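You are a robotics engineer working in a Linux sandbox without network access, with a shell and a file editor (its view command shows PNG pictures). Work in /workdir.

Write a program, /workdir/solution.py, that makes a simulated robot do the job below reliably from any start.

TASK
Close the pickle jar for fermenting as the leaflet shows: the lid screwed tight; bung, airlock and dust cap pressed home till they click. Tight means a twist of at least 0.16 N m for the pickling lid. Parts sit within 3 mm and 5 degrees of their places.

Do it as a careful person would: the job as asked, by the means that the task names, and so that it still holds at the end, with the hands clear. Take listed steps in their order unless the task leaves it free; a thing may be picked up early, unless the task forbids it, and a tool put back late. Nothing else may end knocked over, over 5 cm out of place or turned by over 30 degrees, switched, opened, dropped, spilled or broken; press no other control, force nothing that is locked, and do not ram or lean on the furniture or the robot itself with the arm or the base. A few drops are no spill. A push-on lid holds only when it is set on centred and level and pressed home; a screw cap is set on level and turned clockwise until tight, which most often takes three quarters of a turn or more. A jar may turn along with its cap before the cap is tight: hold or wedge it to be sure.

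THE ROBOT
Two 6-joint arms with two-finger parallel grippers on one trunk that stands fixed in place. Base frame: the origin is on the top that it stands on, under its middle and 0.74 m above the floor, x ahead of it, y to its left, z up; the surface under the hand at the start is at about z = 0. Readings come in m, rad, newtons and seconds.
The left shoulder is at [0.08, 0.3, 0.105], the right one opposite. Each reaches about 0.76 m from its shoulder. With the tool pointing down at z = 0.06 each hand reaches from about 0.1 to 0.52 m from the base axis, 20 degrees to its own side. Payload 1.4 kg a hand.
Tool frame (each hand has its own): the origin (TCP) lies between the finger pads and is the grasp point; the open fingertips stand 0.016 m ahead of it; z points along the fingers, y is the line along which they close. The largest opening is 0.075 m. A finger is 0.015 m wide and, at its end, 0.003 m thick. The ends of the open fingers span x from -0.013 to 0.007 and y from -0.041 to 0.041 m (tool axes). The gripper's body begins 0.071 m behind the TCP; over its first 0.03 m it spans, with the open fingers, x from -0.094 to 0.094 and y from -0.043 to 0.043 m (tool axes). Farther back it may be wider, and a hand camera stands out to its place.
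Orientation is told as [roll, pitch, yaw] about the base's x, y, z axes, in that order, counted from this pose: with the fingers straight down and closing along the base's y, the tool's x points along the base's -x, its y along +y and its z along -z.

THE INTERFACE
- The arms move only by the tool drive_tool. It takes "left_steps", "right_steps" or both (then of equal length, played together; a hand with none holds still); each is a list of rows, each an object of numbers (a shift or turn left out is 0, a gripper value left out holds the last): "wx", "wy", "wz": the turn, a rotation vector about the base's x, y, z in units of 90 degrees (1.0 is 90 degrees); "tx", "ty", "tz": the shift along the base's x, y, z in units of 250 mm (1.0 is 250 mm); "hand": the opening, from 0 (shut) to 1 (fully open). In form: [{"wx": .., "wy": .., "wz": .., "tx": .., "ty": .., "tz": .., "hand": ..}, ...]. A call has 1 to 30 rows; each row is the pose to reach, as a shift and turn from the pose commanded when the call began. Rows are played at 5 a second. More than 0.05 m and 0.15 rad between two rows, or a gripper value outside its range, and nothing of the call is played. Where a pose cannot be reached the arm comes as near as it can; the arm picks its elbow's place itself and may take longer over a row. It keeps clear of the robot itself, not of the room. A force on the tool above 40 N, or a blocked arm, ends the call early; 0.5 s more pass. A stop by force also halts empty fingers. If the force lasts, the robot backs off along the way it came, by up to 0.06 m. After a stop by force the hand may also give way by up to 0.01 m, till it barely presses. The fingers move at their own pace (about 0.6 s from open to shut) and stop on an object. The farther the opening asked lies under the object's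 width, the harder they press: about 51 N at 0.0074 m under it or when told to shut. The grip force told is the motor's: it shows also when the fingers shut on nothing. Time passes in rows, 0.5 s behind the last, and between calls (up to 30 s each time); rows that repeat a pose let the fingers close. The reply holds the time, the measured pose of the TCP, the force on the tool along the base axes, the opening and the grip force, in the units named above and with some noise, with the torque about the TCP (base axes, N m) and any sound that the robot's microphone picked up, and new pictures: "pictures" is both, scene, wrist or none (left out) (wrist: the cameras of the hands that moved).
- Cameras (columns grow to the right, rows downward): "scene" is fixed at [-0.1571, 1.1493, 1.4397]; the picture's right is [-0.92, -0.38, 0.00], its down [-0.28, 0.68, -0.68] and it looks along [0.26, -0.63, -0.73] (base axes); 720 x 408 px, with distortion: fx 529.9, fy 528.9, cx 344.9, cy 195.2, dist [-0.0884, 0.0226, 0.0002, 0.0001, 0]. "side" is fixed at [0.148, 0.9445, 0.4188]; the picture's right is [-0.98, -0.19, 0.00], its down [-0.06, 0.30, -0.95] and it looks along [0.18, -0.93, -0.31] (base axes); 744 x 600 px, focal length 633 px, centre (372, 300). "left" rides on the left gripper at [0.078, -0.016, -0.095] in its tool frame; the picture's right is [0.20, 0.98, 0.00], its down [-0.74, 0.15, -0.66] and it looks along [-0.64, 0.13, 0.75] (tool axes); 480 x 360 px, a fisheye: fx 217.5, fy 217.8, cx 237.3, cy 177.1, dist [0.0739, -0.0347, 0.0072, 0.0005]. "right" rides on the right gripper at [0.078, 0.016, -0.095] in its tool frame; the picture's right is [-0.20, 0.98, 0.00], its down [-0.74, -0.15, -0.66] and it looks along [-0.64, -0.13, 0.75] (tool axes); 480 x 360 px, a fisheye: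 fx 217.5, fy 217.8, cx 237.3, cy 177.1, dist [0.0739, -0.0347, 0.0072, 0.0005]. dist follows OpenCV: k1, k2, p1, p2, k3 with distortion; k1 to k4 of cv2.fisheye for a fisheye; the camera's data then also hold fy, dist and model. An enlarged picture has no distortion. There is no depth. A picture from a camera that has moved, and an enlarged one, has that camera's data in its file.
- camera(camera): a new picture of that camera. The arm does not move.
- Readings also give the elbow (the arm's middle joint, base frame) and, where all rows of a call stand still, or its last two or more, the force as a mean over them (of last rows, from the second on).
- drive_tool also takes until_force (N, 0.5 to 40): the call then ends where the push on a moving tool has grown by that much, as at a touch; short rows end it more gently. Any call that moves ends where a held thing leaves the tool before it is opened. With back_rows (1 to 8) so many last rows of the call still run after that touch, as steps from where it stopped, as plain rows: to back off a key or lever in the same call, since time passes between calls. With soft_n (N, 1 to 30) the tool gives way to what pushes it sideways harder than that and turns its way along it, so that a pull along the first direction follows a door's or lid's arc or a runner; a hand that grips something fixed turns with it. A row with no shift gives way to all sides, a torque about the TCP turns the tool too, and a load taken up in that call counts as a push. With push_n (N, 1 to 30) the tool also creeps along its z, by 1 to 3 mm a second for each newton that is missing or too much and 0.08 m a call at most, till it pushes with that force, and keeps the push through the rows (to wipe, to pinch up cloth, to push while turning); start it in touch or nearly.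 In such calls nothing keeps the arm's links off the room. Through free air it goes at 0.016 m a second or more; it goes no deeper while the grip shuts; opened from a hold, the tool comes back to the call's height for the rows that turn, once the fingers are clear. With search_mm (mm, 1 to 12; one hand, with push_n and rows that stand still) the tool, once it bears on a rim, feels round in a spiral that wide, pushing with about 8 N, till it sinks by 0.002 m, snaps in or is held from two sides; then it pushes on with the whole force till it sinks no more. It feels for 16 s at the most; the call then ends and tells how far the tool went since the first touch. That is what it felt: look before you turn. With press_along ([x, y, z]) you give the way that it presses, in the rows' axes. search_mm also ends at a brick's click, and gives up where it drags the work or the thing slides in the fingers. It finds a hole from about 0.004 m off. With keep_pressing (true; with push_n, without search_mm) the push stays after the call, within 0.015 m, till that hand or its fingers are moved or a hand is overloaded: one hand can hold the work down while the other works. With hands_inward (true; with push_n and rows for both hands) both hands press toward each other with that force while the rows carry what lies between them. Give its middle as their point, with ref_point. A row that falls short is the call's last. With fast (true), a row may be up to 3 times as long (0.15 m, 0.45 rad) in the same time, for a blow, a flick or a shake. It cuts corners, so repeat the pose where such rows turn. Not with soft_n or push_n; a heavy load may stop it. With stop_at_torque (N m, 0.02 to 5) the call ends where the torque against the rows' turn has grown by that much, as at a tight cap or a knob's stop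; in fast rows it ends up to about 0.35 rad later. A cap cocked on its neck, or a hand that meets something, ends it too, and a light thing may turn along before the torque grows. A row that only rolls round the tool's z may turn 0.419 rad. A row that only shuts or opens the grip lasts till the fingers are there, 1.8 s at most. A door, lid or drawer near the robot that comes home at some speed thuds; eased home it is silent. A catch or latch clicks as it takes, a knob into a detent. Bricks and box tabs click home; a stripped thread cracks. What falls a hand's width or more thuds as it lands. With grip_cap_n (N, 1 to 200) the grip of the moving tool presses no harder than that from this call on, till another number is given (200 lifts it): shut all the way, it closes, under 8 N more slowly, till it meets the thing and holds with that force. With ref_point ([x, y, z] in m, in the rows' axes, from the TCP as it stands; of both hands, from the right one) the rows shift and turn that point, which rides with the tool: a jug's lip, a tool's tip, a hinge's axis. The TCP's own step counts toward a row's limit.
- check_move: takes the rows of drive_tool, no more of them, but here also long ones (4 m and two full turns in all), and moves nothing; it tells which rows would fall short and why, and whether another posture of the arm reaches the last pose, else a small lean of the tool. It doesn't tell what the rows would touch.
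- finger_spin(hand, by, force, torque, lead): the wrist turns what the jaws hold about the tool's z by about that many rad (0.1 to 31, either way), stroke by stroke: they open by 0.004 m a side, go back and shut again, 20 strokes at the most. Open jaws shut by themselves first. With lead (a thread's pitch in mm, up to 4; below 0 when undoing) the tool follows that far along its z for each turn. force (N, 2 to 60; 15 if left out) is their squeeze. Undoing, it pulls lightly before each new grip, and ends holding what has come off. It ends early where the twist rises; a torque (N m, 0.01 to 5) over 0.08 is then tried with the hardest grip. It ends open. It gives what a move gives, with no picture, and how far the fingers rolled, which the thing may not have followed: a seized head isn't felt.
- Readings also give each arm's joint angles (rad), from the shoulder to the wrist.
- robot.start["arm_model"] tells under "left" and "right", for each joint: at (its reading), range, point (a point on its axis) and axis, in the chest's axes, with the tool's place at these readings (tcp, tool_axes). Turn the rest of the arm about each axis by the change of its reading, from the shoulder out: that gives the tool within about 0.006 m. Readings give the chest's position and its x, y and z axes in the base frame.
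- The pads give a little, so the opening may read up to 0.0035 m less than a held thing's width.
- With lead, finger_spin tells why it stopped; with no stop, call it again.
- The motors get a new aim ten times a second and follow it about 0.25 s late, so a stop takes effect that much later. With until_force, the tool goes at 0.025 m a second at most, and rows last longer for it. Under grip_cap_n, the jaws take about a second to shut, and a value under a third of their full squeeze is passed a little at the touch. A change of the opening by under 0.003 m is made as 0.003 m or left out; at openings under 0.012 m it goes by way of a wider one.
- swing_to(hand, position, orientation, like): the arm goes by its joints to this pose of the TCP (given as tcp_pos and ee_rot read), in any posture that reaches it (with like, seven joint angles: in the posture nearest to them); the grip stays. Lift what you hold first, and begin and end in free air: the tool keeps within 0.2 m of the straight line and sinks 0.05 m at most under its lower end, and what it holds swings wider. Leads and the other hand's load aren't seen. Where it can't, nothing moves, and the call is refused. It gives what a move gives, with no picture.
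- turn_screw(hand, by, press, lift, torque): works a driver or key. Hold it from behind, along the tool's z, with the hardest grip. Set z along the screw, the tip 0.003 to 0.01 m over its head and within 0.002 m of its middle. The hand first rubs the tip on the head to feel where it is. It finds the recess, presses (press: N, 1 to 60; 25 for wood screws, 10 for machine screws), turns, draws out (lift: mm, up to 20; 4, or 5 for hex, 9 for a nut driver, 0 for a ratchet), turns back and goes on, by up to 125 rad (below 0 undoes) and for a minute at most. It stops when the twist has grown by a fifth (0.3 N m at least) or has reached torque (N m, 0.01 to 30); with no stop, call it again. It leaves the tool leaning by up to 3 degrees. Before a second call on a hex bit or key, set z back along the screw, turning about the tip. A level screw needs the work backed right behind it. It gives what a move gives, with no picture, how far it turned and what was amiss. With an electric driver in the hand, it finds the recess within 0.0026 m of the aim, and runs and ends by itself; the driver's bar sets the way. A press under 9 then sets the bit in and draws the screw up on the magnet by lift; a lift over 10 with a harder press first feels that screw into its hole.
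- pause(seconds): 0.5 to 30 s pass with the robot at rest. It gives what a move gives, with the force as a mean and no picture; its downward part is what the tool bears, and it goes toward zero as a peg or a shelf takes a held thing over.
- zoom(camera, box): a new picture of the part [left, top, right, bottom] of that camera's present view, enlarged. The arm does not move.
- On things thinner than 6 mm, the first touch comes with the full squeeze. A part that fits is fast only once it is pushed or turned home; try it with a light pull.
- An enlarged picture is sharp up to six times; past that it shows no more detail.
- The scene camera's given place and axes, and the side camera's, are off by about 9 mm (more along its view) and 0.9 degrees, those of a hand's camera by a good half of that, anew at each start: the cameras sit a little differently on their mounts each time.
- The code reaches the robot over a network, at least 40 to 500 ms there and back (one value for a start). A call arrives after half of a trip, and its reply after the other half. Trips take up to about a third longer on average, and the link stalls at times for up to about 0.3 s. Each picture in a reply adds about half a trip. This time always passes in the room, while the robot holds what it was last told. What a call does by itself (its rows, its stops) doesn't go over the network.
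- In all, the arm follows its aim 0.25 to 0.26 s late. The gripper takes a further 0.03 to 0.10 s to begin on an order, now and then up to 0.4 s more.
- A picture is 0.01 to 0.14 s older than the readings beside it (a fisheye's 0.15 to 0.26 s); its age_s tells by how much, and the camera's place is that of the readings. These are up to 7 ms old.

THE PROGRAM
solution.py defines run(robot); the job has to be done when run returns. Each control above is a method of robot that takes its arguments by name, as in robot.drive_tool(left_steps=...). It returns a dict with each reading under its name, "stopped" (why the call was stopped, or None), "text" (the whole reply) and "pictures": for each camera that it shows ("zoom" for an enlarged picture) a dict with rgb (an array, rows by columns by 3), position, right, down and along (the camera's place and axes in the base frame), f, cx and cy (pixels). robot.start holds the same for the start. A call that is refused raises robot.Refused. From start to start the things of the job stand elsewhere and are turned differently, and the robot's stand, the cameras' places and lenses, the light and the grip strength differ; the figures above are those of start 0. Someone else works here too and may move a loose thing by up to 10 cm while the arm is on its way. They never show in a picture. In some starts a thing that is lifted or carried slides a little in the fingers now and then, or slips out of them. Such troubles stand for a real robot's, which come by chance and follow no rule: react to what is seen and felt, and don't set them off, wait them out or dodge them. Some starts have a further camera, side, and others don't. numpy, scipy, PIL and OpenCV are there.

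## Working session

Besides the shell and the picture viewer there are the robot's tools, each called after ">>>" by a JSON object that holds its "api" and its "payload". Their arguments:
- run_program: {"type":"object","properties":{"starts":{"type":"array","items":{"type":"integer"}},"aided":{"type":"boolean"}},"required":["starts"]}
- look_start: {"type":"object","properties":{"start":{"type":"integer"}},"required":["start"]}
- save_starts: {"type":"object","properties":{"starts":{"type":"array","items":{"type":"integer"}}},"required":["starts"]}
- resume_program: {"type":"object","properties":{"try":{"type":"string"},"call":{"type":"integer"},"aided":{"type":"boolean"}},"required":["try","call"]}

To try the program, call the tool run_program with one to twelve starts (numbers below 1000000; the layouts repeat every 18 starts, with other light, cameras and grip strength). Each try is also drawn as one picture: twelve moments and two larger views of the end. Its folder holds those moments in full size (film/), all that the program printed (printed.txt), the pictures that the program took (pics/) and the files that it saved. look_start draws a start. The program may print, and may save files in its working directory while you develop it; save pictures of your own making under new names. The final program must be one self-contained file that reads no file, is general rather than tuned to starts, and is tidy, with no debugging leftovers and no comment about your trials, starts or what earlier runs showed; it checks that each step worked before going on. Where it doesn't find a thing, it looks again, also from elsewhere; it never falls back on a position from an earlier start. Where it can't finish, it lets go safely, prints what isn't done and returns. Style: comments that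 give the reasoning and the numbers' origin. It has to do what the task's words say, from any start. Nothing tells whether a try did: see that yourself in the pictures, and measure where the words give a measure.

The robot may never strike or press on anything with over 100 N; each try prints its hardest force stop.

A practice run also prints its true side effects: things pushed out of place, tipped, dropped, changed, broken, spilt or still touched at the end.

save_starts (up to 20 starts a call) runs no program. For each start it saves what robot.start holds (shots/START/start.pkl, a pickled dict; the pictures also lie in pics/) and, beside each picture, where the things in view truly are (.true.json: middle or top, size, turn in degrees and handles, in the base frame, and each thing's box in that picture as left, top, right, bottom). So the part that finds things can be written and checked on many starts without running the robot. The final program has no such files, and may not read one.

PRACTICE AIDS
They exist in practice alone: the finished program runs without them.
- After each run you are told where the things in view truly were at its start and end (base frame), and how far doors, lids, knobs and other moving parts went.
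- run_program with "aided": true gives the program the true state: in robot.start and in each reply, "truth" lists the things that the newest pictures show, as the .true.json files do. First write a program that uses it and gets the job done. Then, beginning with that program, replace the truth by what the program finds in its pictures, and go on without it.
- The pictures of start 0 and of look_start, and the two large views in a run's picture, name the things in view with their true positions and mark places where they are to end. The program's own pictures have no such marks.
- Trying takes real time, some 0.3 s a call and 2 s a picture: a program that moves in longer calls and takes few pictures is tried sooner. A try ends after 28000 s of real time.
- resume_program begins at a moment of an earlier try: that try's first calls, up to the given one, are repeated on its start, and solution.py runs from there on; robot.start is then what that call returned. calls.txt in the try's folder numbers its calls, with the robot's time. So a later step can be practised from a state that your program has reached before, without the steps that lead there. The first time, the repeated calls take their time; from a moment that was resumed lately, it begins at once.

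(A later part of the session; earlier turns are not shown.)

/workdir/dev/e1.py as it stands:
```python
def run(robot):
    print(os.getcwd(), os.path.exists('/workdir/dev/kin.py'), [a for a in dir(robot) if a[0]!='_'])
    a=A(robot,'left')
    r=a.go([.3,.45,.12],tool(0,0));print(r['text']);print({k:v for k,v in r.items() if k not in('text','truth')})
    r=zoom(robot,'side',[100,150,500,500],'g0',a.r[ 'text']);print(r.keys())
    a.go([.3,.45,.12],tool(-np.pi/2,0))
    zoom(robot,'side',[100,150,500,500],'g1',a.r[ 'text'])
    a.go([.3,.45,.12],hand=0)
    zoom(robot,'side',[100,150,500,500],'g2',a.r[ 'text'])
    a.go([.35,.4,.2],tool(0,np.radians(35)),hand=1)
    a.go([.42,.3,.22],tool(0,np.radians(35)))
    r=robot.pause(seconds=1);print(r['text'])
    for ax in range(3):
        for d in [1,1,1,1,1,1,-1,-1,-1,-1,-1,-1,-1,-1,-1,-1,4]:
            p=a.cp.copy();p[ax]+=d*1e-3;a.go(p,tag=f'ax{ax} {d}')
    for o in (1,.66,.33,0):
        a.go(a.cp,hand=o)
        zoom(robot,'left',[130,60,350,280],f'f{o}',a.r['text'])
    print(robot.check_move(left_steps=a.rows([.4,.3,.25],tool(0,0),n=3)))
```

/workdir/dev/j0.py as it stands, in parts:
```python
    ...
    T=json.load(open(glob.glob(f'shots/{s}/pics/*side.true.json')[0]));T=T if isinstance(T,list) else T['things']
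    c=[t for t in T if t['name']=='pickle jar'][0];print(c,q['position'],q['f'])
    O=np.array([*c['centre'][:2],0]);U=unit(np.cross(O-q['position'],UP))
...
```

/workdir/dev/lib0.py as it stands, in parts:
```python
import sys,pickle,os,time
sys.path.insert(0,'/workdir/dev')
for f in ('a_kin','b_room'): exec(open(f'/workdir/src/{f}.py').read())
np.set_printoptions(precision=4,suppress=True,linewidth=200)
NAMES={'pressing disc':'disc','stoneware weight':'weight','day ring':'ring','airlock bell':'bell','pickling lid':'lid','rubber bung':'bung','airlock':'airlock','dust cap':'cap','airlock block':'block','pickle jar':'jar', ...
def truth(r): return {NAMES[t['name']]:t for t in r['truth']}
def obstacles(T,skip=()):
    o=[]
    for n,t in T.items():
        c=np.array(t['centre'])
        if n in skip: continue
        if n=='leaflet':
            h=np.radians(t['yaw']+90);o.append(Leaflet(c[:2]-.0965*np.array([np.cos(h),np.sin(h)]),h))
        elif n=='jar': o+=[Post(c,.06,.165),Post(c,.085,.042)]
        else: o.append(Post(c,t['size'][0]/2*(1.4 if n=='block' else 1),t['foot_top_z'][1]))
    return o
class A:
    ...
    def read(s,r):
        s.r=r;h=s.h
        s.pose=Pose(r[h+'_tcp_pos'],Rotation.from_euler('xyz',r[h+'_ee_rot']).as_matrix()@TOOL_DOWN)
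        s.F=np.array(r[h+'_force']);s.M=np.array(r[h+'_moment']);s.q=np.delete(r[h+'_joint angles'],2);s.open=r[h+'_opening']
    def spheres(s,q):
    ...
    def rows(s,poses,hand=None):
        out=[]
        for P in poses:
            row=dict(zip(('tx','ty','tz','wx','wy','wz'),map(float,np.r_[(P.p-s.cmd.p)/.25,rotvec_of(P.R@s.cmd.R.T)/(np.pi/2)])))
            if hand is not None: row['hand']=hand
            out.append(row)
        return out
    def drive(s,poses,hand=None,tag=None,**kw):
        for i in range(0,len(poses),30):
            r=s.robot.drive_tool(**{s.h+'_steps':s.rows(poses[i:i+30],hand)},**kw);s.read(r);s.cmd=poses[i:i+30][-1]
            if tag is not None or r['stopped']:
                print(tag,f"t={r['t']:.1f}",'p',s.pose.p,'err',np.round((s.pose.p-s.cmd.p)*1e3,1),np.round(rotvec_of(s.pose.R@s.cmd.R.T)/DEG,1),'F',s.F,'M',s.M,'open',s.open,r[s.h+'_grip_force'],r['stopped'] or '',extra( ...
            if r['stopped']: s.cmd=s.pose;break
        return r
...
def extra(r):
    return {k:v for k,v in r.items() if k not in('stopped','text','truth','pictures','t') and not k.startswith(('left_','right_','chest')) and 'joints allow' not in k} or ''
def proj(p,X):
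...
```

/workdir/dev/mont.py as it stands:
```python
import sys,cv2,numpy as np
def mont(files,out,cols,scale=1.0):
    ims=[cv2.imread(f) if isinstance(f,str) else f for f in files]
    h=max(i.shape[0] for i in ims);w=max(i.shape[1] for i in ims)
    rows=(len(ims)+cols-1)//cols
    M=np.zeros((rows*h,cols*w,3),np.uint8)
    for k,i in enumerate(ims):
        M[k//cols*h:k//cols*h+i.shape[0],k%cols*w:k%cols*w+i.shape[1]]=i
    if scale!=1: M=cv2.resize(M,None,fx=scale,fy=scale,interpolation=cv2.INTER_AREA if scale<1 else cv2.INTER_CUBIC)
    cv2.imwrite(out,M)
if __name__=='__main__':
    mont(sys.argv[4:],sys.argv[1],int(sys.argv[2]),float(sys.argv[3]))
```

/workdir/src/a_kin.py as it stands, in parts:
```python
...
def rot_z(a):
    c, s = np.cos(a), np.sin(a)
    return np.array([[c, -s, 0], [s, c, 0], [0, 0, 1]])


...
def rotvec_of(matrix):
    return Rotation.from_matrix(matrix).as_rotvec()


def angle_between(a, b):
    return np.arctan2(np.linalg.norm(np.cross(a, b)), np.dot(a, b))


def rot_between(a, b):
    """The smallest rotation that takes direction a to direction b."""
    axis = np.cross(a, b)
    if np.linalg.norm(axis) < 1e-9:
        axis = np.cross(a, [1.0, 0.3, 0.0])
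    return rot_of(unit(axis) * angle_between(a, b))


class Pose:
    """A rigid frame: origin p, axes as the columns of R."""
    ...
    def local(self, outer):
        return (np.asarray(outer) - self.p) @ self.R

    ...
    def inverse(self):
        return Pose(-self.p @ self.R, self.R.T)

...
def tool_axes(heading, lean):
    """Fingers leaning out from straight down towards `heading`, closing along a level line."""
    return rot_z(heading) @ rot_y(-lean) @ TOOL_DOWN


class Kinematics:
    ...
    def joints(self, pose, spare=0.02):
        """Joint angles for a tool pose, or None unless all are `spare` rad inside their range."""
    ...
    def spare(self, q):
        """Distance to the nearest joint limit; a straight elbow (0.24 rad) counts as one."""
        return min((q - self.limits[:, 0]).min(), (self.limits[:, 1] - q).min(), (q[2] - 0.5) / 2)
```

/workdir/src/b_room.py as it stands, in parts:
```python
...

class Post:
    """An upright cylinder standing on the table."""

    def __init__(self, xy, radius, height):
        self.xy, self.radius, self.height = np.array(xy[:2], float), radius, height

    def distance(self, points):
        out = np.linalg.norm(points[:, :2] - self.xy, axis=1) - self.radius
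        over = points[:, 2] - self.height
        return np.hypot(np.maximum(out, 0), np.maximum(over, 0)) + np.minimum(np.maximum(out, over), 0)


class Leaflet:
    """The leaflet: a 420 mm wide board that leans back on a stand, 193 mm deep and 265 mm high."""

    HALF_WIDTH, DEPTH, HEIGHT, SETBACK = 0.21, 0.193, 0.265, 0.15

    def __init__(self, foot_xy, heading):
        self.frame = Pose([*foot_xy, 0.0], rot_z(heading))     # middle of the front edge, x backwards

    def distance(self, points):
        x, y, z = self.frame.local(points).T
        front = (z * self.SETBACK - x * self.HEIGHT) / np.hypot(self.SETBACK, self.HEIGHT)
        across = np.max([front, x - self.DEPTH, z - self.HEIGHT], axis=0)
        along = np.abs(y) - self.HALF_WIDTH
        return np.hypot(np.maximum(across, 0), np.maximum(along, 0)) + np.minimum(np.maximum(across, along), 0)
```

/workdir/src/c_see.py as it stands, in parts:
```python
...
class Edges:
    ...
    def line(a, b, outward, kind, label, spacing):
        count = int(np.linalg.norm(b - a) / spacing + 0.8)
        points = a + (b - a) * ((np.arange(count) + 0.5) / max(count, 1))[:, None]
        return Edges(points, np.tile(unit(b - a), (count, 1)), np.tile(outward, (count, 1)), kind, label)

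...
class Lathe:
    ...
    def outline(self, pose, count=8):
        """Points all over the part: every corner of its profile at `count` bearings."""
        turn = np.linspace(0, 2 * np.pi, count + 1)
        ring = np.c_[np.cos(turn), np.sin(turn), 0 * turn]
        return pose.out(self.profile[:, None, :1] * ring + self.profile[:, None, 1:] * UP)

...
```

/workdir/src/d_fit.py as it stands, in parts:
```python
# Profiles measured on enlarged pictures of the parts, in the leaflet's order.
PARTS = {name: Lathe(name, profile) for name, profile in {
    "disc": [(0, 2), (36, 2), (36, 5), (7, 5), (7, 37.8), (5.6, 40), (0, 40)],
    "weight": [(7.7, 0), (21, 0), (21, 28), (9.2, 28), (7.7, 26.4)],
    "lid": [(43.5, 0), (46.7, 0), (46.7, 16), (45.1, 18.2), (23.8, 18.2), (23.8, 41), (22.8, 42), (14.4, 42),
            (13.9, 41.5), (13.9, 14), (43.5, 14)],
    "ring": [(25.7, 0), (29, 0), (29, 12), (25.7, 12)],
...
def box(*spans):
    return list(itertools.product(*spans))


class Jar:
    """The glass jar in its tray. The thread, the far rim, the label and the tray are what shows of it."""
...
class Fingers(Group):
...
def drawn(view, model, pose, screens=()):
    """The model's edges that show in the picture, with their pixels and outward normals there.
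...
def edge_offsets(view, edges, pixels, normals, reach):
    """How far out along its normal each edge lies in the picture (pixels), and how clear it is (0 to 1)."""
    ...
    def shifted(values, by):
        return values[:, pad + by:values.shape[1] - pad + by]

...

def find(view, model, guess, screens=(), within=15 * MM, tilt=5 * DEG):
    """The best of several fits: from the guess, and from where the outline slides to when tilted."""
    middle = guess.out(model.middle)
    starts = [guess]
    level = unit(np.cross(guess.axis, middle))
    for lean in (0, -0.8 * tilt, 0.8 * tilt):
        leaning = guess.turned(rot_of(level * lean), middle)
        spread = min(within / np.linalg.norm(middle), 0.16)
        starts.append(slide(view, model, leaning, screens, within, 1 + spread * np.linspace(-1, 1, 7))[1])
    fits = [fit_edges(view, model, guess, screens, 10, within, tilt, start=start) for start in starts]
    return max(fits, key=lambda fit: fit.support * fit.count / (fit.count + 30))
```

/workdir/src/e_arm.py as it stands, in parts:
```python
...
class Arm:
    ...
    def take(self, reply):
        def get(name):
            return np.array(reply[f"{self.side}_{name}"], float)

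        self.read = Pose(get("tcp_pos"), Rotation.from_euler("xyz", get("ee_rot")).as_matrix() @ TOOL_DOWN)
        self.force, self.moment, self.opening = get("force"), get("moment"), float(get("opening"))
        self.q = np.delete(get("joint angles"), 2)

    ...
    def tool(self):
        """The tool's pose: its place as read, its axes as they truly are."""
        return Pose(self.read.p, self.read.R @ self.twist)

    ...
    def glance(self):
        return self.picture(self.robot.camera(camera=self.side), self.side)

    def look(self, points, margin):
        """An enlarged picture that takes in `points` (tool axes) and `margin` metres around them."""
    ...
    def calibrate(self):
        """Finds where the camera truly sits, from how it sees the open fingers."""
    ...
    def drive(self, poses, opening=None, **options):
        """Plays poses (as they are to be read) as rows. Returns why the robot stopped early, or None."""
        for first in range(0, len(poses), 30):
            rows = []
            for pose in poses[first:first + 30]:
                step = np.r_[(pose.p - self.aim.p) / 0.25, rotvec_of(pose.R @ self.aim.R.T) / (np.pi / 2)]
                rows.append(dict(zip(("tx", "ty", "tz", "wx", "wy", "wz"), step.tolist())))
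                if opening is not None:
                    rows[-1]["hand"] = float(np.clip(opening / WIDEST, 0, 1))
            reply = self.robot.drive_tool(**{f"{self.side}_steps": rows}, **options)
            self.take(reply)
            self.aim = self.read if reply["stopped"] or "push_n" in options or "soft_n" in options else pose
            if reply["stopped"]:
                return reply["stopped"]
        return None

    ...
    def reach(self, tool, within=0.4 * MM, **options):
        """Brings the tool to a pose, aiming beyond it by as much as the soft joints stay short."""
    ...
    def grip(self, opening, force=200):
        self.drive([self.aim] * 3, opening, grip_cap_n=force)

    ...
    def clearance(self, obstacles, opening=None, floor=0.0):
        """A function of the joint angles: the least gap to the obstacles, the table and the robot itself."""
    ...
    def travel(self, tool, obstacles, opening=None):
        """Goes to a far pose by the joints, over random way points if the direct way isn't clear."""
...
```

```bash
cd /workdir; python3 - <<'EOF'
s=open('src/b_room.py').read()
a=s.index('class Post:');b=s.index('class Leaflet')
s=s[:a]+'''def beyond(a, b):
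    """The signed distance from a square corner, given those from its two faces."""
    return np.hypot(np.maximum(a, 0), np.maximum(b, 0)) + np.minimum(np.maximum(a, b), 0)


class Post:
    """An upright thing on the table: all within `radius` of a rectangle with these half sides."""

    def __init__(self, xy, radius, height, half=(0.0, 0.0)):
        self.xy, self.radius, self.height, self.half = np.array(xy[:2], float), radius, height, half

    def distance(self, points):
        out = beyond(*(np.abs(points[:, :2] - self.xy) - self.half).T) - self.radius
        return beyond(out, points[:, 2] - self.height)


'''+s[b:]
s=s.replace('''        along = np.abs(y) - self.HALF_WIDTH
        return np.hypot(np.maximum(across, 0), np.maximum(along, 0)) + np.minimum(np.maximum(across, along), 0)''','''        return beyond(across, np.abs(y) - self.HALF_WIDTH)''')
open('src/b_room.py','w').write(s)
EOF
cat > dev/h.py <<'EOF'
# practice harness: logs calls, saves overlays
import sys,pickle,os,time,glob,json
sys.path.insert(0,'/workdir/dev')
for f_ in sorted(glob.glob('/workdir/src/*.py')): exec(compile(open(f_).read(),f_,'exec'))
from mont import mont
np.set_printoptions(precision=3,suppress=True,linewidth=250)
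NAMES={'pressing disc':'disc','stoneware weight':'weight','day ring':'ring','airlock bell':'bell','pickling lid':'lid','rubber bung':'bung','airlock':'airlock','dust cap':'cap','airlock block':'block','pickle jar':'jar','pickling leaflet':'leaflet','canning jar':'can'}
def truth(r): return {NAMES.get(t['name'],t['name']):t for t in r.get('truth') or []}
class Dev: calls=0;T={};fresh={};pic=None;n=0;log=None;t=0
def note(*a):
    if Dev.log is None: return
    print(f'[{Dev.calls}]',*[round(float(x),3) if isinstance(x,(float,np.floating)) else x for x in a],file=Dev.log,flush=True)
def tr(*names):
    o=[]
    for n in names:
        if n in Dev.fresh:
            t=Dev.fresh[n];c=np.array(t['centre'])-(np.r_[Dev.T['jar']['centre'][:2],0] if 'jar' in Dev.T and n!='jar' else 0)
            o.append(f"<{n} {np.round(c*1e3).astype(int)} tilt {t['tilt']} yaw {t['yaw']}>")
    return ' '.join(o)
def overlay(v,items,up=1,text=''):
    im=cv2.resize(v.rgb[:,:,::-1].astype('u1'),None,fx=up,fy=up,interpolation=cv2.INTER_CUBIC)
    for model,pose,screens in items:
        e,px,n=drawn(v,model,pose,screens)
        if len(px)==0: continue
        off,cl=edge_offsets(v,e,px,n,2.0)
        for p,o,c in zip(px,off,cl):
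            cv2.circle(im,tuple(int(x) for x in np.round(((p+.5)*up-.5)*16)),14,(0,255,0) if abs(o)<1 and c>.3 else (0,0,255),-1,cv2.LINE_AA,4)
    if v.size[0]==480: im=im[::-1,::-1].copy()
    cv2.putText(im,text,(3,16),0,.55,(0,0,0),3);cv2.putText(im,text,(3,16),0,.55,(255,255,255),1)
    return im
def show(v,items,tag,**kw):
    if Dev.log is None: return
    os.makedirs('o',exist_ok=True);name=f'o/{Dev.calls:03d}_{tag}'
    cv2.imwrite(name+'.jpg',overlay(v,items,text=f'{Dev.calls} {tag}'),[1,92])
    pickle.dump(dict(pic=Dev.pic,table=v.table,T=dict(Dev.T),fresh=Dev.fresh,poses=[(getattr(m,'name',''),p.p,p.R) for m,p,_ in items],**kw),open(name+'.pkl','wb'))
class Proxy:
    def __init__(s,robot):
        s.r=robot;s.start=robot.start;s.Refused=robot.Refused;Dev.T.update(truth(robot.start));Dev.log=open('log.txt','w')
    def __getattr__(s,name):
        def call(**kw):
            r=getattr(s.r,name)(**kw);Dev.calls+=1;Dev.t=r.get('t',Dev.t)
            if r.get('pictures'):
                Dev.fresh=truth(r);Dev.T.update(Dev.fresh);Dev.pic=list(r['pictures'].values())[0]
            if name in('drive_tool',):
                h='left' if 'left_steps' in kw else 'right';rows=kw[h+'_steps'];l=rows[-1]
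                ex={k:v for k,v in r.items() if k not in('stopped','text','truth','pictures','t') and not k.startswith(('left_','right_','chest')) and 'joints allow' not in k}
                ex.update({k:v for k,v in r.items() if k.startswith(h) and k[len(h)+1:] not in('tcp_pos','ee_rot','force','moment','opening','grip_force','joint angles','elbow','mean force')})
                f=lambda x,n=1:np.array2string(np.round(np.array(x,float),n),precision=n,separator=',').replace(' ','')
                note(f"   t={r['t']:.0f} {h[0]} {len(rows)}r",f([l[k]*250 for k in('tx','ty','tz')]),f([l[k]*90 for k in('wx','wy','wz')]),{k:v for k,v in kw.items() if 'steps' not in k} or '','->',f(np.array(r[h+'_tcp_pos'])*1e3),'F',f(r[h+'_force']),'M',f(r[h+'_moment'],2),'o',round(r[h+'_opening']*1e3,1),r[h+'_grip_force'],r['stopped'] or '',ex or '')
                if len(kw)>1 or r['stopped']: print(Dev.calls,r['text'],file=open('texts.txt','a'))
            return r
        return call
def true_obstacles(skip=()):
    o=[]
    for n,t in Dev.T.items():
        c=np.array(t['centre'])
        if n in skip: continue
        if n=='leaflet':
            h=np.radians(t['yaw']+90);o.append(Leaflet(c[:2]-.0965*np.array([np.cos(h),np.sin(h)]),h))
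        elif n=='jar': o+=[Post(c,.042,.165),Post(c,.015,.135,(.031,.031)),Post(c,0,.04,(.059,.059)),Post(c,0,.012,(.013,.082))]
        else: o.append(Post(c,t['size'][0]/2*(1.4 if n=='block' else 1),t['foot_top_z'][1]))
    return o
def keep(job,tag):
    arms=job.arms;st=dict(job={k:v for k,v in job.__dict__.items() if k not in('robot','arms')},arms=[{k:v for k,v in a.__dict__.items() if k not in('robot','other')} for a in arms],T=Dev.T,calls=Dev.calls)
    P_(open(f'state_{Dev.calls}_{tag}.pkl','wb')).dump(st);note('STATE',tag)
class P_(pickle.Pickler):
    def persistent_id(s,o): return o.__name__ if isinstance(o,type) and globals().get(o.__name__) is o else None
class U_(pickle.Unpickler):
    def persistent_load(s,n): return globals()[n]
def restore(robot,path,cls):
    st=U_(open(glob.glob(path)[0],'rb')).load();job=cls.__new__(cls);job.__dict__.update(st['job']);job.robot=robot;job.arms=[]
    for d in st['arms']:
        a=Arm.__new__(Arm);a.__dict__.update(d);a.robot=robot;job.arms.append(a)
    job.arms[0].other,job.arms[1].other=job.arms[::-1];Dev.T.update(st['T']);Dev.calls=st['calls'];return job
EOF
cat > dev/x.py <<'EOF'
exec(open('/workdir/dev/h.py').read())
PINCH=np.array([.001,0,.011])
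#        pinch height, seat, width
G=dict(disc=(23,120,14),weight=(15,125,42),lid=(29,149,48),ring=(9.5,167,58),bung=(23,177,33),airlock=(36,183,36),bell=(31,236,24),cap=(9.5,250,44))
JAR=Jar()
def stance(a,xy,zs,lean,gap,offs=range(-100,101,10)):
    b=np.arctan2(*(xy-a.kinematics.base[:2])[::-1]);res=(-9,0)
    for off in offs:
        R=tool_axes(b+off*DEG,lean);qs=[a.kinematics.joints(Pose(np.r_[xy,z]-R@PINCH,R),.0) for z in zs]
        if any(q is None for q in qs): continue
        sp=min(a.kinematics.spare(q) for q in qs);cl=min(gap(q) for q in qs)
        res=max(res,(min(sp/.12,cl/.02,1.3)-abs(off)*2e-3,b+off*DEG))
    return res
class X:
    def __init__(s,robot):
        s.robot=robot;s.arms=[Arm(robot,h) for h in HANDS];s.arms[0].other,s.arms[1].other=s.arms[::-1]
        for a in s.arms: a.calibrate()
        for a in s.arms: s.park(a)
    def park(s,a):
        b=a.kinematics.sense*20*DEG;a.twist=np.eye(3)
        a.travel(Pose(a.kinematics.base*[1,1,0]+.25*rot_z(b)[:,0]+.2*UP,tool_axes(b,20*DEG)),true_obstacles())
    def plan(s,n,want=30):
        g,z,w=G[n];c=np.array(Dev.T[n]['centre'][:2]);J=np.array(Dev.T['jar']['centre'][:2]);R=[]
        for i,a in enumerate(s.arms):
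            g1=a.clearance(true_obstacles([n]),min(w+24,75)*MM,-.03);g2=a.clearance(true_obstacles([*G,'jar']),w*MM)
            for lean in range(15,56 if n=='airlock' else 41,5):
                p=stance(a,c,[g*MM,PARTS[n].height+.05],lean*DEG,g1);q=stance(a,J,[(g+z)*MM,(g+max(z,150)+40)*MM],lean*DEG,g2,range(-30,31,10))
                R.append((min(p[0],q[0])-abs(lean-want)*.01,i,lean*DEG,p[1],q[1]))
        note('plan',n,max(R));return max(R)[1:]
    def sight(s,a,model,place,view,within,tilt,tag,extra=(),spin=1e-4):
        """an upright thing: levels the arm, returns its pose"""
        cam=a.tool@a.mount;scr=a.screens()+list(extra);g=cam.inverse()@place
        F=find(view,model,g,scr,within,tilt,spin)
        axis=a.mount.R@F.pose.axis
        a.twist=rot_between(a.twist.T@a.twist@axis,a.read.R.T@UP)
        new=a.tool@a.mount@F.pose
        note(tag,'sup',F.support,F.count,'moved',(F.pose.out(model.middle)-g.out(model.middle))/MM,angle_between(F.pose.axis,g.axis)/DEG,'at',new.p/MM,'twist',rotvec_of(a.twist)/DEG)
        s.items.append((model,F.pose,scr));return new
    def inhand(s,a,view,within=5*MM,tilt=5*DEG):
        g=a.mount.inverse()@a.held;scr=a.screens()[:1];F=find(view,a.part,g,scr,within,tilt);a.held=a.mount@F.pose
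        note('held',a.part.name,'sup',F.support,F.count,'moved',(F.pose.out(a.part.middle)-g.out(a.part.middle))/MM,rotvec_of(rot_between(a.mount.R@g.axis,a.held.axis))/DEG,'axis',(a.tool@a.held).axis[:2]/DEG,tr(a.part.name))
        s.items.append((a.part,F.pose,scr))
    def shot(s,a,view,tag):
        show(view,s.items,tag,mount=(a.mount.p,a.mount.R),opening=a.opening,side=a.side,q=a.q,twist=a.twist);s.items=[]
    def pick(s,n,want=30,force=200):
        part=PARTS[n];g,z,w=G[n];s.items=[]
        while True:
            i,lean,h1,h2=s.plan(n,want);a=s.arms[i];c=np.array(Dev.T[n]['centre'][:2]);R=tool_axes(h1,lean)
            if np.linalg.norm(a.other.read.p[:2]-a.other.kinematics.base[:2])>.27 or abs(a.other.read.p[1])<.3: s.park(a.other)
            place=Pose([*c,0],np.eye(3));at=lambda up:Pose(place.p+UP*(g*MM+up)-R@PINCH,R)
            top=part.height-g*MM+7*MM
            a.travel(at(top+.045),true_obstacles(),min(w+24,76)*MM)
            view=a.look(part.outline(a.tool.inverse()@place).reshape(-1,3),.035)
            if n not in Dev.fresh: a.glance()
            if np.linalg.norm(Dev.T[n]['centre'][:2]-c)<.01: break
        place=s.sight(a,part,place,view,.028,6*DEG,n);s.shot(a,view,n+'_hover')
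        for up in (top+.01,3*MM):
            a.reach(at(up));view=a.look(part.outline(a.tool.inverse()@place).reshape(-1,3),.012)
            place=s.sight(a,part,place,view,.007,3*DEG,n);s.shot(a,view,n+'_near')
        a.reach(at(0));a.grip(0,force);a.part=part;a.held=a.tool.inverse()@place
        for k in range(2):
            view=a.look(part.outline(a.held).reshape(-1,3),.01);s.inhand(a,view);s.shot(a,view,n+'_held')
            if k==0:a.line(a.aim.shifted(UP*.05),step=.012)
        s.a=i;s.R=tool_axes(h2,lean);return a
    def upright(s,a,foot):
        R=rot_between((a.tool@a.held).axis,UP)@a.tool.R;return Pose(foot-R@a.held.p,R)
    def both(s,a,model,place,top,within,tilt,tag,low=0,spin=1e-4,r=.045):
        pts=np.vstack([a.tool.local(place.out(box((-r*.7,r*.7),(-r*.7,r*.7),(low,top))))]+([a.part.outline(a.held).reshape(-1,3)] if a.part else []))
        view=a.look(pts,within+.004)
        if a.part:s.inhand(a,view,3*MM,3*DEG)
        place=s.sight(a,model,place,view,within,tilt,tag,spin=spin)
        if a.part:
            h=a.tool@a.held;note('   REL',(h.out(a.part.middle)-place.p)/MM,h.axis[:2]/DEG,tr(a.part.name,getattr(model,'name','')))
        s.shot(a,view,tag);return place
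    def bring(s,a,foot):
        J=np.r_[Dev.T['jar']['centre'][:2],0]
        a.travel(Pose(J+UP*foot-s.R@a.held.p,s.R),true_obstacles([a.part.name]))
        return Pose(J,np.eye(3))
EOF
sed -i 's/def find(view, model, guess, screens=(), within=15 \* MM, tilt=5 \* DEG):/def find(view, model, guess, screens=(), within=15 * MM, tilt=5 * DEG, spin=1e-4):/; s/fit_edges(view, model, guess, screens, 10, within, tilt, start=start)/fit_edges(view, model, guess, screens, 10, within, tilt, spin, start)/' src/d_fit.py
cat > solution.py <<'EOF'
exec(open('/workdir/dev/x.py').read())
def run(robot):
    robot=Proxy(robot);s=X(robot)
    for n,want in (('disc',25),('weight',25)):
        a=s.pick(n,want);keep(s,n+'_picked')
        jar=s.bring(a,.195)
        jar=s.both(a,JAR,jar,.163,.025,6*DEG,'jar',.06,5*DEG)
        for z in (.175,.168,.168,.150,.135,.126 if n=='weight' else .121):
            a.reach(s.upright(a,jar.p+UP*z),step=.005);jar=s.both(a,JAR,jar,.163,.005,2*DEG,'jar',.06,2*DEG)
        a.grip(a.opening+.008);a.part=None
        jar=s.both(a,JAR,jar,.163,.005,2*DEG,'jar',.1,2*DEG);note(tr('disc','weight'))
        a.line(a.aim.shifted(UP*.06),step=.01)
        jar=s.both(a,JAR,jar,.163,.008,2*DEG,'jar',.1,2*DEG);note(tr('disc','weight'))
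        keep(s,n+'_done')
EOF
```

```text
(no output)
```

>>> {"api": "run_program", "payload": {"starts": [4,5,9], "aided": true}}

```text
start 4: the program ran to its end; ended at 147 s after 110 calls; force stops 0; side effects: none; picture: runs/006_start4/film.png
truly, at the start (base frame, m): pressing disc middle [0.407, 0.252, 0.02], turned -14.0 degrees; stoneware weight middle [0.157, 0.041, 0.014], turned 141.0 degrees; day ring middle [0.337, 0.373, 0.006], turned -106.0 degrees; airlock bell middle [0.454, -0.14, 0.017], turned 133.0 degrees; pickling lid middle [0.49, 0.127, 0.021], turned 107.0 degrees; rubber bung middle [0.288, 0.083, 0.013], turned 41.0 degrees; airlock middle [0.323, -0.452, 0.038], turned -153.0 degrees; dust cap middle [0.338, -0.383, 0.007], turned -2.0 degrees; airlock block middle [0.44, -0.24, 0.014], turned -90.0 degrees; pickle jar middle [0.4, -0.02, 0.086], turned -90.0 degrees; pickling leaflet middle [0.694, 0.271, 0.133], turned -91.0 degrees; canning jar middle [0.75, -0.44, 0.059], turned -76.0 degrees; canning jar middle [0.72, -0.55, 0.059], turned -101.0 degrees
truly, at the end (base frame, m): pressing disc middle [0.399, -0.019, 0.14], turned -50.0 degrees; stoneware weight middle [0.4, -0.019, 0.139], turned 168.0 degrees; day ring middle [0.337, 0.373, 0.006], turned -106.0 degrees; airlock bell middle [0.454, -0.14, 0.017], turned 133.0 degrees; pickling lid middle [0.49, 0.127, 0.021], turned 107.0 degrees; rubber bung middle [0.288, 0.083, 0.013], turned 41.0 degrees; airlock middle [0.323, -0.452, 0.038], turned -153.0 degrees; dust cap middle [0.338, -0.383, 0.007], turned -2.0 degrees; pickle jar middle [0.4, -0.02, 0.086], turned -90.0 degrees; airlock block middle [0.44, -0.24, 0.014], turned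 -90.0 degrees; pickling leaflet middle [0.694, 0.271, 0.133], turned -91.0 degrees

start 5: the program crashed; ended at 73 s after 72 calls; force stops 0; side effects: none; picture: runs/006_start5/film.png
truly, at the start (base frame, m): pressing disc middle [0.221, 0.081, 0.02], turned -86.0 degrees; stoneware weight middle [0.311, 0.211, 0.014], turned -37.0 degrees; day ring middle [0.542, -0.036, 0.006], turned 164.0 degrees; airlock bell middle [0.319, -0.175, 0.017], turned 91.0 degrees; pickling lid middle [0.327, 0.375, 0.021], turned -76.0 degrees; rubber bung middle [0.494, -0.36, 0.013], turned -32.0 degrees; airlock middle [0.272, -0.336, 0.038], turned 146.0 degrees; dust cap middle [0.348, -0.417, 0.007], turned -170.0 degrees; airlock block middle [0.39, -0.24, 0.014], turned -90.0 degrees; pickling leaflet middle [0.628, 0.302, 0.133], turned -89.0 degrees; pickle jar middle [0.35, -0.02, 0.086], turned -90.0 degrees; canning jar middle [0.7, -0.44, 0.059], turned -76.0 degrees; canning jar middle [0.67, -0.55, 0.059], turned -101.0 degrees
truly, at the end (base frame, m): pressing disc middle [0.35, -0.02, 0.14], turned -109.0 degrees; stoneware weight middle [0.311, 0.211, 0.014], turned -37.0 degrees; day ring middle [0.542, -0.036, 0.006], turned 164.0 degrees; airlock bell middle [0.319, -0.175, 0.017], turned 91.0 degrees; pickling lid middle [0.327, 0.375, 0.021], turned -76.0 degrees; rubber bung middle [0.494, -0.36, 0.013], turned -32.0 degrees; airlock middle [0.272, -0.336, 0.038], turned 146.0 degrees; dust cap middle [0.348, -0.417, 0.007], turned -170.0 degrees; pickle jar middle [0.35, -0.02, 0.086], turned -90.0 degrees; pickling leaflet middle [0.628, 0.302, 0.133], turned -89.0 degrees; airlock block middle [0.39, -0.24,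 0.014], turned -90.0 degrees
Traceback (most recent call last):
  File "solution.py", line 6, in run
    jar=s.bring(a,.195)
  File "<string>", line 77, in bring
  File "/workdir/src/e_arm.py", line 178, in travel
    return self.drive(poses + [goal] * 2, opening)
           ~~~~~~~~~~^^^^^^^^^^^^^^^^^^^^^^^^^^^^^
  File "/workdir/src/e_arm.py", line 87, in drive
    reply = self.robot.drive_tool(**{f"{self.side}_steps": rows}, **options)
  File "<string>", line 41, in call
Refused: row 1 steps farther than a row can; nothing moved

start 9: the program ran to its end; ended at 115 s after 108 calls; force stops 0; side effects: none; picture: runs/006_start9/film.png
truly, at the start (base frame, m): pressing disc middle [0.285, 0.215, 0.02], turned 171.0 degrees; stoneware weight middle [0.156, 0.138, 0.014], turned -95.0 degrees; day ring middle [0.444, 0.036, 0.006], turned 140.0 degrees; airlock bell middle [0.121, -0.132, 0.017], turned -162.0 degrees; pickling lid middle [0.18, 0.043, 0.021], turned 171.0 degrees; rubber bung middle [0.43, -0.356, 0.013], turned 100.0 degrees; airlock middle [0.463, -0.051, 0.038], turned -114.0 degrees; dust cap middle [0.223, -0.139, 0.007], turned -170.0 degrees; pickling leaflet middle [0.529, 0.33, 0.133], turned -88.0 degrees; airlock block middle [0.34, -0.24, 0.014], turned -90.0 degrees; canning jar middle [0.65, -0.44, 0.059], turned -76.0 degrees; pickle jar middle [0.3, -0.02, 0.086], turned -90.0 degrees; canning jar middle [0.62, -0.55, 0.059], turned -101.0 degrees
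truly, at the end (base frame, m): pressing disc middle [0.299, -0.02, 0.14], turned 139.0 degrees; stoneware weight middle [0.3, -0.02, 0.139], turned -50.0 degrees; day ring middle [0.444, 0.036, 0.006], turned 140.0 degrees; airlock bell middle [0.121, -0.132, 0.017], turned -162.0 degrees; pickling lid middle [0.18, 0.043, 0.021], turned 171.0 degrees; rubber bung middle [0.43, -0.356, 0.013], turned 100.0 degrees; airlock middle [0.463, -0.051, 0.038], turned -114.0 degrees; dust cap middle [0.223, -0.139, 0.007], turned -170.0 degrees; pickle jar middle [0.3, -0.02, 0.086], turned -90.0 degrees; airlock block middle [0.34, -0.24, 0.014], turned -90.0 degrees; pickling leaflet middle [0.529, 0.33, 0.133], turned -88.0 degrees; canning jar middle [0.65, -0.44, 0.059], turned -76.0 degrees
```

```bash
cd /workdir; sed -n 1,75p runs/006_start9/log.txt | cut -c1-210; tail -5 runs/006_start5/log.txt | cut -c1-210; python3 dev/mont.py dev/m1.png 5 .75 $(ls runs/006_start9/o/*.jpg | sed -n '1p;3p;5p;7p;8p;10p;14p;16p;19p;21p;22p;24p;26p;28p;30p')
```

```text
[1] mount left 0.69 [0.854 3.857 1.317]
[2] mount right 0.76 [ 3.899  2.723 -0.969]
[2] travel 0 [np.float64(0.023), np.float64(0.085)]
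[3]    t=3 l 7r [-103.8,-83.1,67.4] [-3.2,-19.7,-19.8]  -> [294.8,215.6,198.1] F [-1.7,0.2,-0.8] M [0.,0.01,0.01] o 75.1 0.0  {"left joints allow a turn about the tool's z of": [2.094, -2.094]}
[3] travel 0 [np.float64(0.085), np.float64(0.085)]
[4]    t=5 r 7r [-103.2,83.4,69.] [3.2,-19.8,19.9]  -> [294.2,-214.1,198.9] F [1.4,-0.2,0.6] M [0.04,0.03,0.] o 75.1 0.1  {"right joints allow a turn about the tool's z of": [2.094, -2.094]}
[4] plan disc (1.3, 0, 0.4363323129985824, np.float64(-0.36120375549368167), np.float64(-0.9272952180016123))
[4] travel 0 [np.float64(0.085), np.float64(0.085)]
[5]    t=6 r 3r [0.,0.,0.] [0.,0.,0.]  -> [294.2,-214.1,198.8] F [1.3,0.,0.5] M [0.01,0.03,-0.01] o 75.1 0.1  {"right joints allow a turn about the tool's z of": [2.094, -2.094]}
[5] travel 0 [np.float64(0.085), np.float64(0.044)]
[6]    t=8 l 5r [-13.4,1.8,-97.6] [-1.7,-4.7,-0.7]  -> [279.6,217.8,100.2] F [0.7,0.1,0.3] M [-0.02,-0.01,0.] o 38.1 0.0  {"left joints allow a turn about the tool's z of": [2.269, -2.269]}
[7] disc sup 0.9 171 moved [3.76  1.843 4.75 ] 2.501 at [288.251 215.159  -0.844] twist [ 2.089  0.966 -0.977]
[8]    t=9 l 3r [3.3,0.2,-35.8] [1.8,-1.7,-0.]  -> [283.5,217.7,65.7] F [-0.4,0.6,0.5] M [-0.02,0.,0.01] o 38.1 0.1  {"left joints allow a turn about the tool's z of": [2.269, -2.269]}
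[9]    t=10 l 2r [1.,-1.,0.7] [-0.2,-0.2,0.1]  -> [284.6,217.2,65.9] F [0.,0.6,0.2] M [-0.01,0.01,0.] o 38.1 0.0  {"left joints allow a turn about the tool's z of": [2.269, -2.269]}
[10]    t=11 l 2r [0.1,-0.6,0.5] [0.,0.1,0.2]  -> [285.2,216.5,66.5] F [-1.3,0.1,-0.5] M [0.,0.02,-0.03] o 38.1 0.0  {"left joints allow a turn about the tool's z of": [2.269, -2.094]}
[11]    t=12 l 2r [-0.4,-0.,0.] [0.,0.1,-0.2]  -> [284.5,215.6,67.1] F [0.3,0.2,-0.4] M [0.01,0.02,-0.04] o 38.1 0.1  {"left joints allow a turn about the tool's z of": [2.269, -2.094]}
[12] disc sup 0.944 169 moved [-0.605  0.247 -0.337] 0.231 at [287.959 214.447  -0.424] twist [ 2.275  0.868 -1.072]
[13]    t=14 l 3r [-1.1,0.9,-31.8] [0.4,0.1,-0.1]  -> [283.8,216.6,37.] F [0.1,-0.3,0.] M [-0.03,-0.02,0.] o 38.1 0.1  {"left joints allow a turn about the tool's z of": [2.269, -2.094]}
[14]    t=15 l 2r [0.5,-0.7,-0.8] [0.2,0.1,-0.3]  -> [284.1,216.5,36.2] F [-0.9,0.6,0.3] M [0.02,0.03,0.05] o 38.1 0.0  {"left joints allow a turn about the tool's z of": [2.269, -2.269]}
[15]    t=16 l 2r [0.3,-0.6,-0.2] [0.2,-0.,0.1]  -> [284.5,215.,35.5] F [-1.1,1.9,0.1] M [0.01,0.02,-0.04] o 38.1 0.0  {"left joints allow a turn about the tool's z of": [2.269, -2.094]}
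[16]    t=17 l 2r [-0.,0.6,0.4] [-0.5,-0.2,0.1]  -> [285.1,215.4,36.3] F [-0.5,-0.2,-0.8] M [-0.03,0.02,0.03] o 38.1 0.1  {"left joints allow a turn about the tool's z of": [2.269, -2.094]}
[17] disc sup 0.935 165 moved [ 0.742  0.127 -0.011] 0.078 at [288.153 215.193  -0.365] twist [ 2.213  0.845 -1.03 ]
[18]    t=18 l 2r [-0.6,1.4,-2.3] [0.1,0.2,0.1]  -> [284.3,216.6,34.3] F [-0.1,0.,-0.7] M [0.04,0.05,0.01] o 38.1 0.3  {"left joints allow a turn about the tool's z of": [2.269, -2.269]}
[19]    t=19 l 2r [0.3,-0.1,-1.] [-0.,-0.1,-0.1]  -> [285.,216.6,32.9] F [0.9,0.1,0.5] M [0.03,0.03,0.02] o 38.1 0.0  {"left joints allow a turn about the tool's z of": [2.269, -2.269]}
[20]    t=21 l 3r [0.,0.,0.] [0.,0.,0.] {'grip_cap_n': 200} -> [285.,216.6,33.] F [0.1,0.2,-0.5] M [-0.03,-0.01,-0.04] o 12.7 56.9  {"left joints allow a turn about the tool's z of": [2.269, -2.269]}
[21] held disc sup 0.948 143 moved [ 0.353 -0.165  0.42 ] [-0.007 -0.016  0.003] axis [-0.031 -0.023] <disc [-15 235  20] tilt 0 yaw 171.0>
[22]    t=23 l 6r [0.,0.,50.] [0.,0.,0.]  -> [284.8,217.2,81.7] F [-0.7,-1.1,-0.7] M [0.01,0.,-0.01] o 12.7 56.9  {"left joints allow a turn about the tool's z of": [2.269, -2.269]}
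[23] held disc sup 0.935 143 moved [-0.004 -0.004  0.004] [ 0.05   0.016 -0.023] axis [ 0.106 -0.01 ] <disc [-16 235  69] tilt 0 yaw 171.0>
[23] STATE disc_picked
[23] travel 17 [np.float64(0.043), np.float64(0.024)]
[24]    t=27 l 16r [12.7,-233.5,146.7] [0.,0.1,-32.4]  -> [297.2,-15.1,228.] F [-1.5,0.9,-0.7] M [0.,-0.02,0.] o 12.7 56.7  {"left joints allow a turn about the tool's z of": [2.094, -2.094]}
[25] held disc sup 0.908 143 moved [ 0.02   0.071 -0.093] [ 0.108 -0.024 -0.05 ] axis [0.145 0.188] <disc [ -7   4 213] tilt 0 yaw 138.0>
[25] jar sup 0.862 154 moved [1.724 4.033 5.226] 0.548 at [305.525 -22.221   1.275] twist [ 2.141  1.385 -0.971]
[25]    REL [ -6.315   4.42  213.25 ] [ 0.396 -0.298] <disc [ -7   4 213] tilt 0 yaw 138.0> <jar [300 -20  86] tilt 0 yaw -90.0>
[26]    t=29 l 5r [5.6,-2.4,-18.8] [-0.3,-0.3,-0.1]  -> [302.1,-18.1,210.3] F [1.3,-0.8,0.4] M [0.02,0.04,0.01] o 12.7 57.2  {"left joints allow a turn about the tool's z of": [2.094, -2.094]}
[27]    t=30 l 2r [0.9,-1.1,-0.3] [-0.3,-0.3,-0.1]  -> [303.1,-19.6,209.7] F [0.7,-2.2,1.] M [0.02,0.02,0.] o 12.7 56.9  {"left joints allow a turn about the tool's z of": [2.094, -2.094]}
[28] held disc sup 0.919 143 moved [ 0.003 -0.036 -0.011] [ 0.049  0.078 -0.023] axis [0.124 0.005] <disc [ -2  -1 195] tilt 0 yaw 138.0>
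[28] jar sup 0.876 146 moved [ 1.455  0.163 -0.059] 0.144 at [306.362 -21.255   1.315] twist [ 2.262  1.405 -1.05 ]
[28]    REL [ -1.231  -1.136 194.781] [0.25  0.075] <disc [ -2  -1 195] tilt 0 yaw 138.0> <jar [300 -20  86] tilt 0 yaw -90.0>
[29]    t=32 l 3r [-0.,2.,-6.6] [0.3,0.1,0.2]  -> [303.1,-18.2,202.4] F [0.4,-1.6,0.8] M [0.,0.02,0.] o 12.7 57.1  {"left joints allow a turn about the tool's z of": [2.094, -2.094]}
[30]    t=33 l 2r [0.7,-0.2,0.4] [0.,-0.2,-0.]  -> [303.7,-17.9,202.5] F [-0.7,1.,-1.4] M [-0.03,0.02,0.02] o 12.7 56.7  {"left joints allow a turn about the tool's z of": [2.094, -2.094]}
[31]    t=34 l 2r [0.2,-0.5,0.4] [0.,-0.2,-0.]  -> [304.,-19.4,204.3] F [-0.4,-0.1,-0.4] M [0.03,0.02,-0.01] o 12.7 57.6  {"left joints allow a turn about the tool's z of": [2.094, -2.094]}
[32]    t=35 l 2r [-0.,0.7,-1.1] [0.,0.3,0.]  -> [304.,-18.1,202.5] F [0.4,-0.6,0.7] M [-0.02,0.02,0.01] o 12.7 57.1  {"left joints allow a turn about the tool's z of": [2.094, -2.094]}
[33] held disc sup 0.907 143 moved [-0.021 -0.005 -0.003] [ 0.026 -0.019 -0.012] axis [-0.174 -0.123] <disc [  0   1 188] tilt 0 yaw 138.0>
[33] jar sup 0.9 143 moved [-1.272  0.248 -0.409] 0.044 at [305.352 -21.93    1.808] twist [ 2.228  1.417 -1.023]
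[33]    REL [  0.984   0.935 187.299] [-0.2   -0.158] <disc [  0   1 188] tilt 0 yaw 138.0> <jar [300 -20  86] tilt 0 yaw -90.0>
[34]    t=37 l 2r [-2.,-0.7,0.8] [-0.1,0.2,0.1]  -> [303.2,-18.3,203.2] F [0.1,-0.5,0.5] M [0.02,0.,0.01] o 12.7 56.8  {"left joints allow a turn about the tool's z of": [2.094, -2.094]}
[35]    t=38 l 2r [-0.2,-0.7,0.2] [0.,-0.1,0.1]  -> [302.9,-18.5,203.7] F [1.1,-0.2,0.1] M [0.03,-0.02,0.01] o 12.7 57.6  {"left joints allow a turn about the tool's z of": [2.094, -2.094]}
[36]    t=39 l 2r [0.1,-0.5,-0.2] [0.1,-0.,0.1]  -> [303.3,-19.9,203.8] F [-1.6,0.3,-0.9] M [0.,-0.01,-0.01] o 12.7 56.7  {"left joints allow a turn about the tool's z of": [2.094, -2.094]}
[37]    t=40 l 2r [-0.2,0.6,-0.3] [0.1,0.,0.1]  -> [303.2,-19.9,204.1] F [-0.9,0.8,-0.9] M [-0.01,-0.01,0.01] o 12.7 57.2  {"left joints allow a turn about the tool's z of": [2.094, -2.094]}
[38] held disc sup 0.897 143 moved [ 0.011 -0.002  0.002] [ 0.061 -0.007 -0.028] axis [-0.232 -0.043] <disc [  0   0 190] tilt 0 yaw 139.0>
[38] jar sup 0.921 144 moved [-0.944 -0.352 -0.032] 0.06 at [304.56  -22.598   1.579] twist [ 2.264  1.376 -1.047]
[38]    REL [  0.357  -0.277 189.148] [-0.223  0.016] <disc [  0   0 190] tilt 0 yaw 139.0> <jar [300 -20  86] tilt 0 yaw -90.0>
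[39]    t=42 l 5r [-0.5,-0.1,-18.] [-0.1,-0.,0.]  -> [301.9,-19.6,184.] F [0.9,-0.7,0.3] M [-0.01,0.,-0.03] o 12.7 56.9  {"left joints allow a turn about the tool's z of": [2.094, -2.094]}
[40]    t=43 l 2r [0.2,-0.2,1.] [-0.3,-0.,-0.1]  -> [302.4,-19.5,185.] F [0.7,-0.8,0.3] M [-0.01,0.,0.02] o 12.7 56.7  {"left joints allow a turn about the tool's z of": [2.094, -2.094]}
[41]    t=44 l 2r [-0.2,-0.3,0.2] [0.1,-0.1,-0.1]  -> [302.7,-20.3,186.2] F [-1.2,0.6,-0.7] M [0.02,0.02,0.03] o 12.7 56.9  {"left joints allow a turn about the tool's z of": [2.094, -2.094]}
[42]    t=45 l 2r [-0.4,0.4,-0.8] [0.1,0.,0.2]  -> [301.5,-20.4,186.] F [0.7,-0.8,0.2] M [-0.03,0.,-0.04] o 12.7 56.6  {"left joints allow a turn about the tool's z of": [2.094, -2.094]}
[43] held disc sup 0.821 143 moved [-0.001  0.029  0.094] [ 0.011  0.051 -0.005] axis [0.137 0.027] <disc [ -2   0 171] tilt 0 yaw 138.0>
[43] jar sup 0.907 203 moved [0.451 0.176 0.448] 0.075 at [305.261 -22.542   1.519] twist [ 2.199  1.394 -1.014]
[43]    REL [ -1.46   -0.802 170.685] [ 0.09  -0.032] <disc [ -2   0 171] tilt 0 yaw 138.0> <jar [300 -20  86] tilt 0 yaw -90.0>
[44]    t=47 l 5r [1.,0.3,-15.4] [-0.,0.,-0.2]  -> [302.3,-19.3,169.9] F [0.9,-0.1,0.2] M [0.01,0.,0.] o 12.7 57.4  {"left joints allow a turn about the tool's z of": [2.094, -2.094]}
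[45]    t=48 l 2r [0.4,-0.3,0.2] [-0.1,-0.,-0.1]  -> [302.8,-19.2,170.3] F [-0.8,-0.3,-0.4] M [0.01,-0.02,0.02] o 12.7 57.1  {"left joints allow a turn about the tool's z of": [2.094, -2.094]}
[46]    t=49 l 2r [0.,-0.4,-0.1] [-0.1,-0.,-0.1]  -> [302.7,-19.6,170.] F [-0.3,-0.4,-0.7] M [0.,0.,0.02] o 12.7 57.5  {"left joints allow a turn about the tool's z of": [2.094, -2.094]}
[47] held disc sup 0.847 144 moved [-0.036 -0.038 -0.068] [-0.026 -0.086  0.012] axis [ 0.001 -0.061] <disc [ -1   0 156] tilt 0 yaw 138.0>
[47] jar sup 0.861 206 moved [ 0.813 -0.173  0.345] 0.03 at [305.984 -22.15    1.155] twist [ 2.204  1.365 -1.014]
[47]    REL [ -1.06   -0.392 155.355] [-0.014 -0.035] <disc [ -1   0 156] tilt 0 yaw 138.0> <jar [300 -20  86] tilt 0 yaw -90.0>
[48]    t=51 l 4r [0.4,1.1,-14.5] [0.2,0.1,0.4]  -> [302.8,-18.4,155.4] F [0.1,-1.7,0.1] M [0.03,-0.01,0.02] o 12.7 56.5  {"left joints allow a turn about the tool's z of": [2.094, -2.094]}
[49]    t=52 l 2r [0.7,-0.8,0.3] [-0.1,-0.,-0.]  -> [303.3,-19.5,156.] F [-0.4,0.5,-0.2] M [-0.02,-0.01,0.02] o 12.7 56.9  {"left joints allow a turn about the tool's z of": [2.094, -2.094]}
[50] held disc sup 0.756 144 moved [ 0.01  -0.001 -0.04 ] [ 0.017  0.038 -0.008] axis [ 0.051 -0.065] <disc [ -1   0 141] tilt 0 yaw 138.0>
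[50] jar sup 0.792 200 moved [-0.258  0.27   0.107] 0.196 at [305.99  -22.385   1.371] twist [ 2.074  1.493 -0.942]
[50]    REL [ -0.978   0.063 141.19 ] [ 0.011 -0.257] <disc [ -1   0 141] tilt 0 yaw 138.0> <jar [300 -20  86] tilt 0 yaw -90.0>
[51]    t=54 l 3r [0.,0.,0.] [0.,0.,0.] {'grip_cap_n': 200} -> [303.8,-19.9,156.] F [-0.6,1.6,-0.4] M [-0.03,-0.01,0.01] o 20.8 0.0  {"left joints allow a turn about the tool's z of": [2.094, -2.094]}
[52] jar sup 0.763 164 moved [ 0.375 -0.101 -0.16 ] 0.222 at [306.099 -22.081   1.322] twist [ 2.201  1.326 -1.013]
[52] <disc [ -1   0 140] tilt 0 yaw 138.0> <weight [-144  158   14] tilt 0 yaw -95.0>
[53]    t=57 l 8r [0.,0.,60.] [0.,0.,0.]  -> [304.7,-20.5,216.6] F [-0.6,-2.,-0.1] M [0.02,0.01,0.02] o 20.8 0.0  {"left joints allow a turn about the tool's z of": [2.094, -2.094]}
[69] held weight sup 0.872 224 moved [-0.973  1.662  0.422] [-0.176 -0.155  0.104] axis [ 0.04  -0.026] <weight [-39 231  14] tilt 0 yaw -37.0>
[70]    t=72 r 6r [0.,0.,50.] [0.,0.,0.]  -> [332.,111.8,149.3] F [5.9,-4.8,-11.8] M [0.29,0.1,0.1] o 0.0 40.0  {'right hand out of reach, approached as far as the arm can': 'row 5 (row 5: the arm would meet th
[71] held weight sup 0.88 226 moved [-0.372 -1.295 22.862] [ 1.585 -5.078 -0.866] axis [-0.289 -0.689] <weight [-39 231  14] tilt 0 yaw -37.0>
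[71] STATE weight_picked
[71] travel 19 [np.float64(-0.017), np.float64(0.018)]
```

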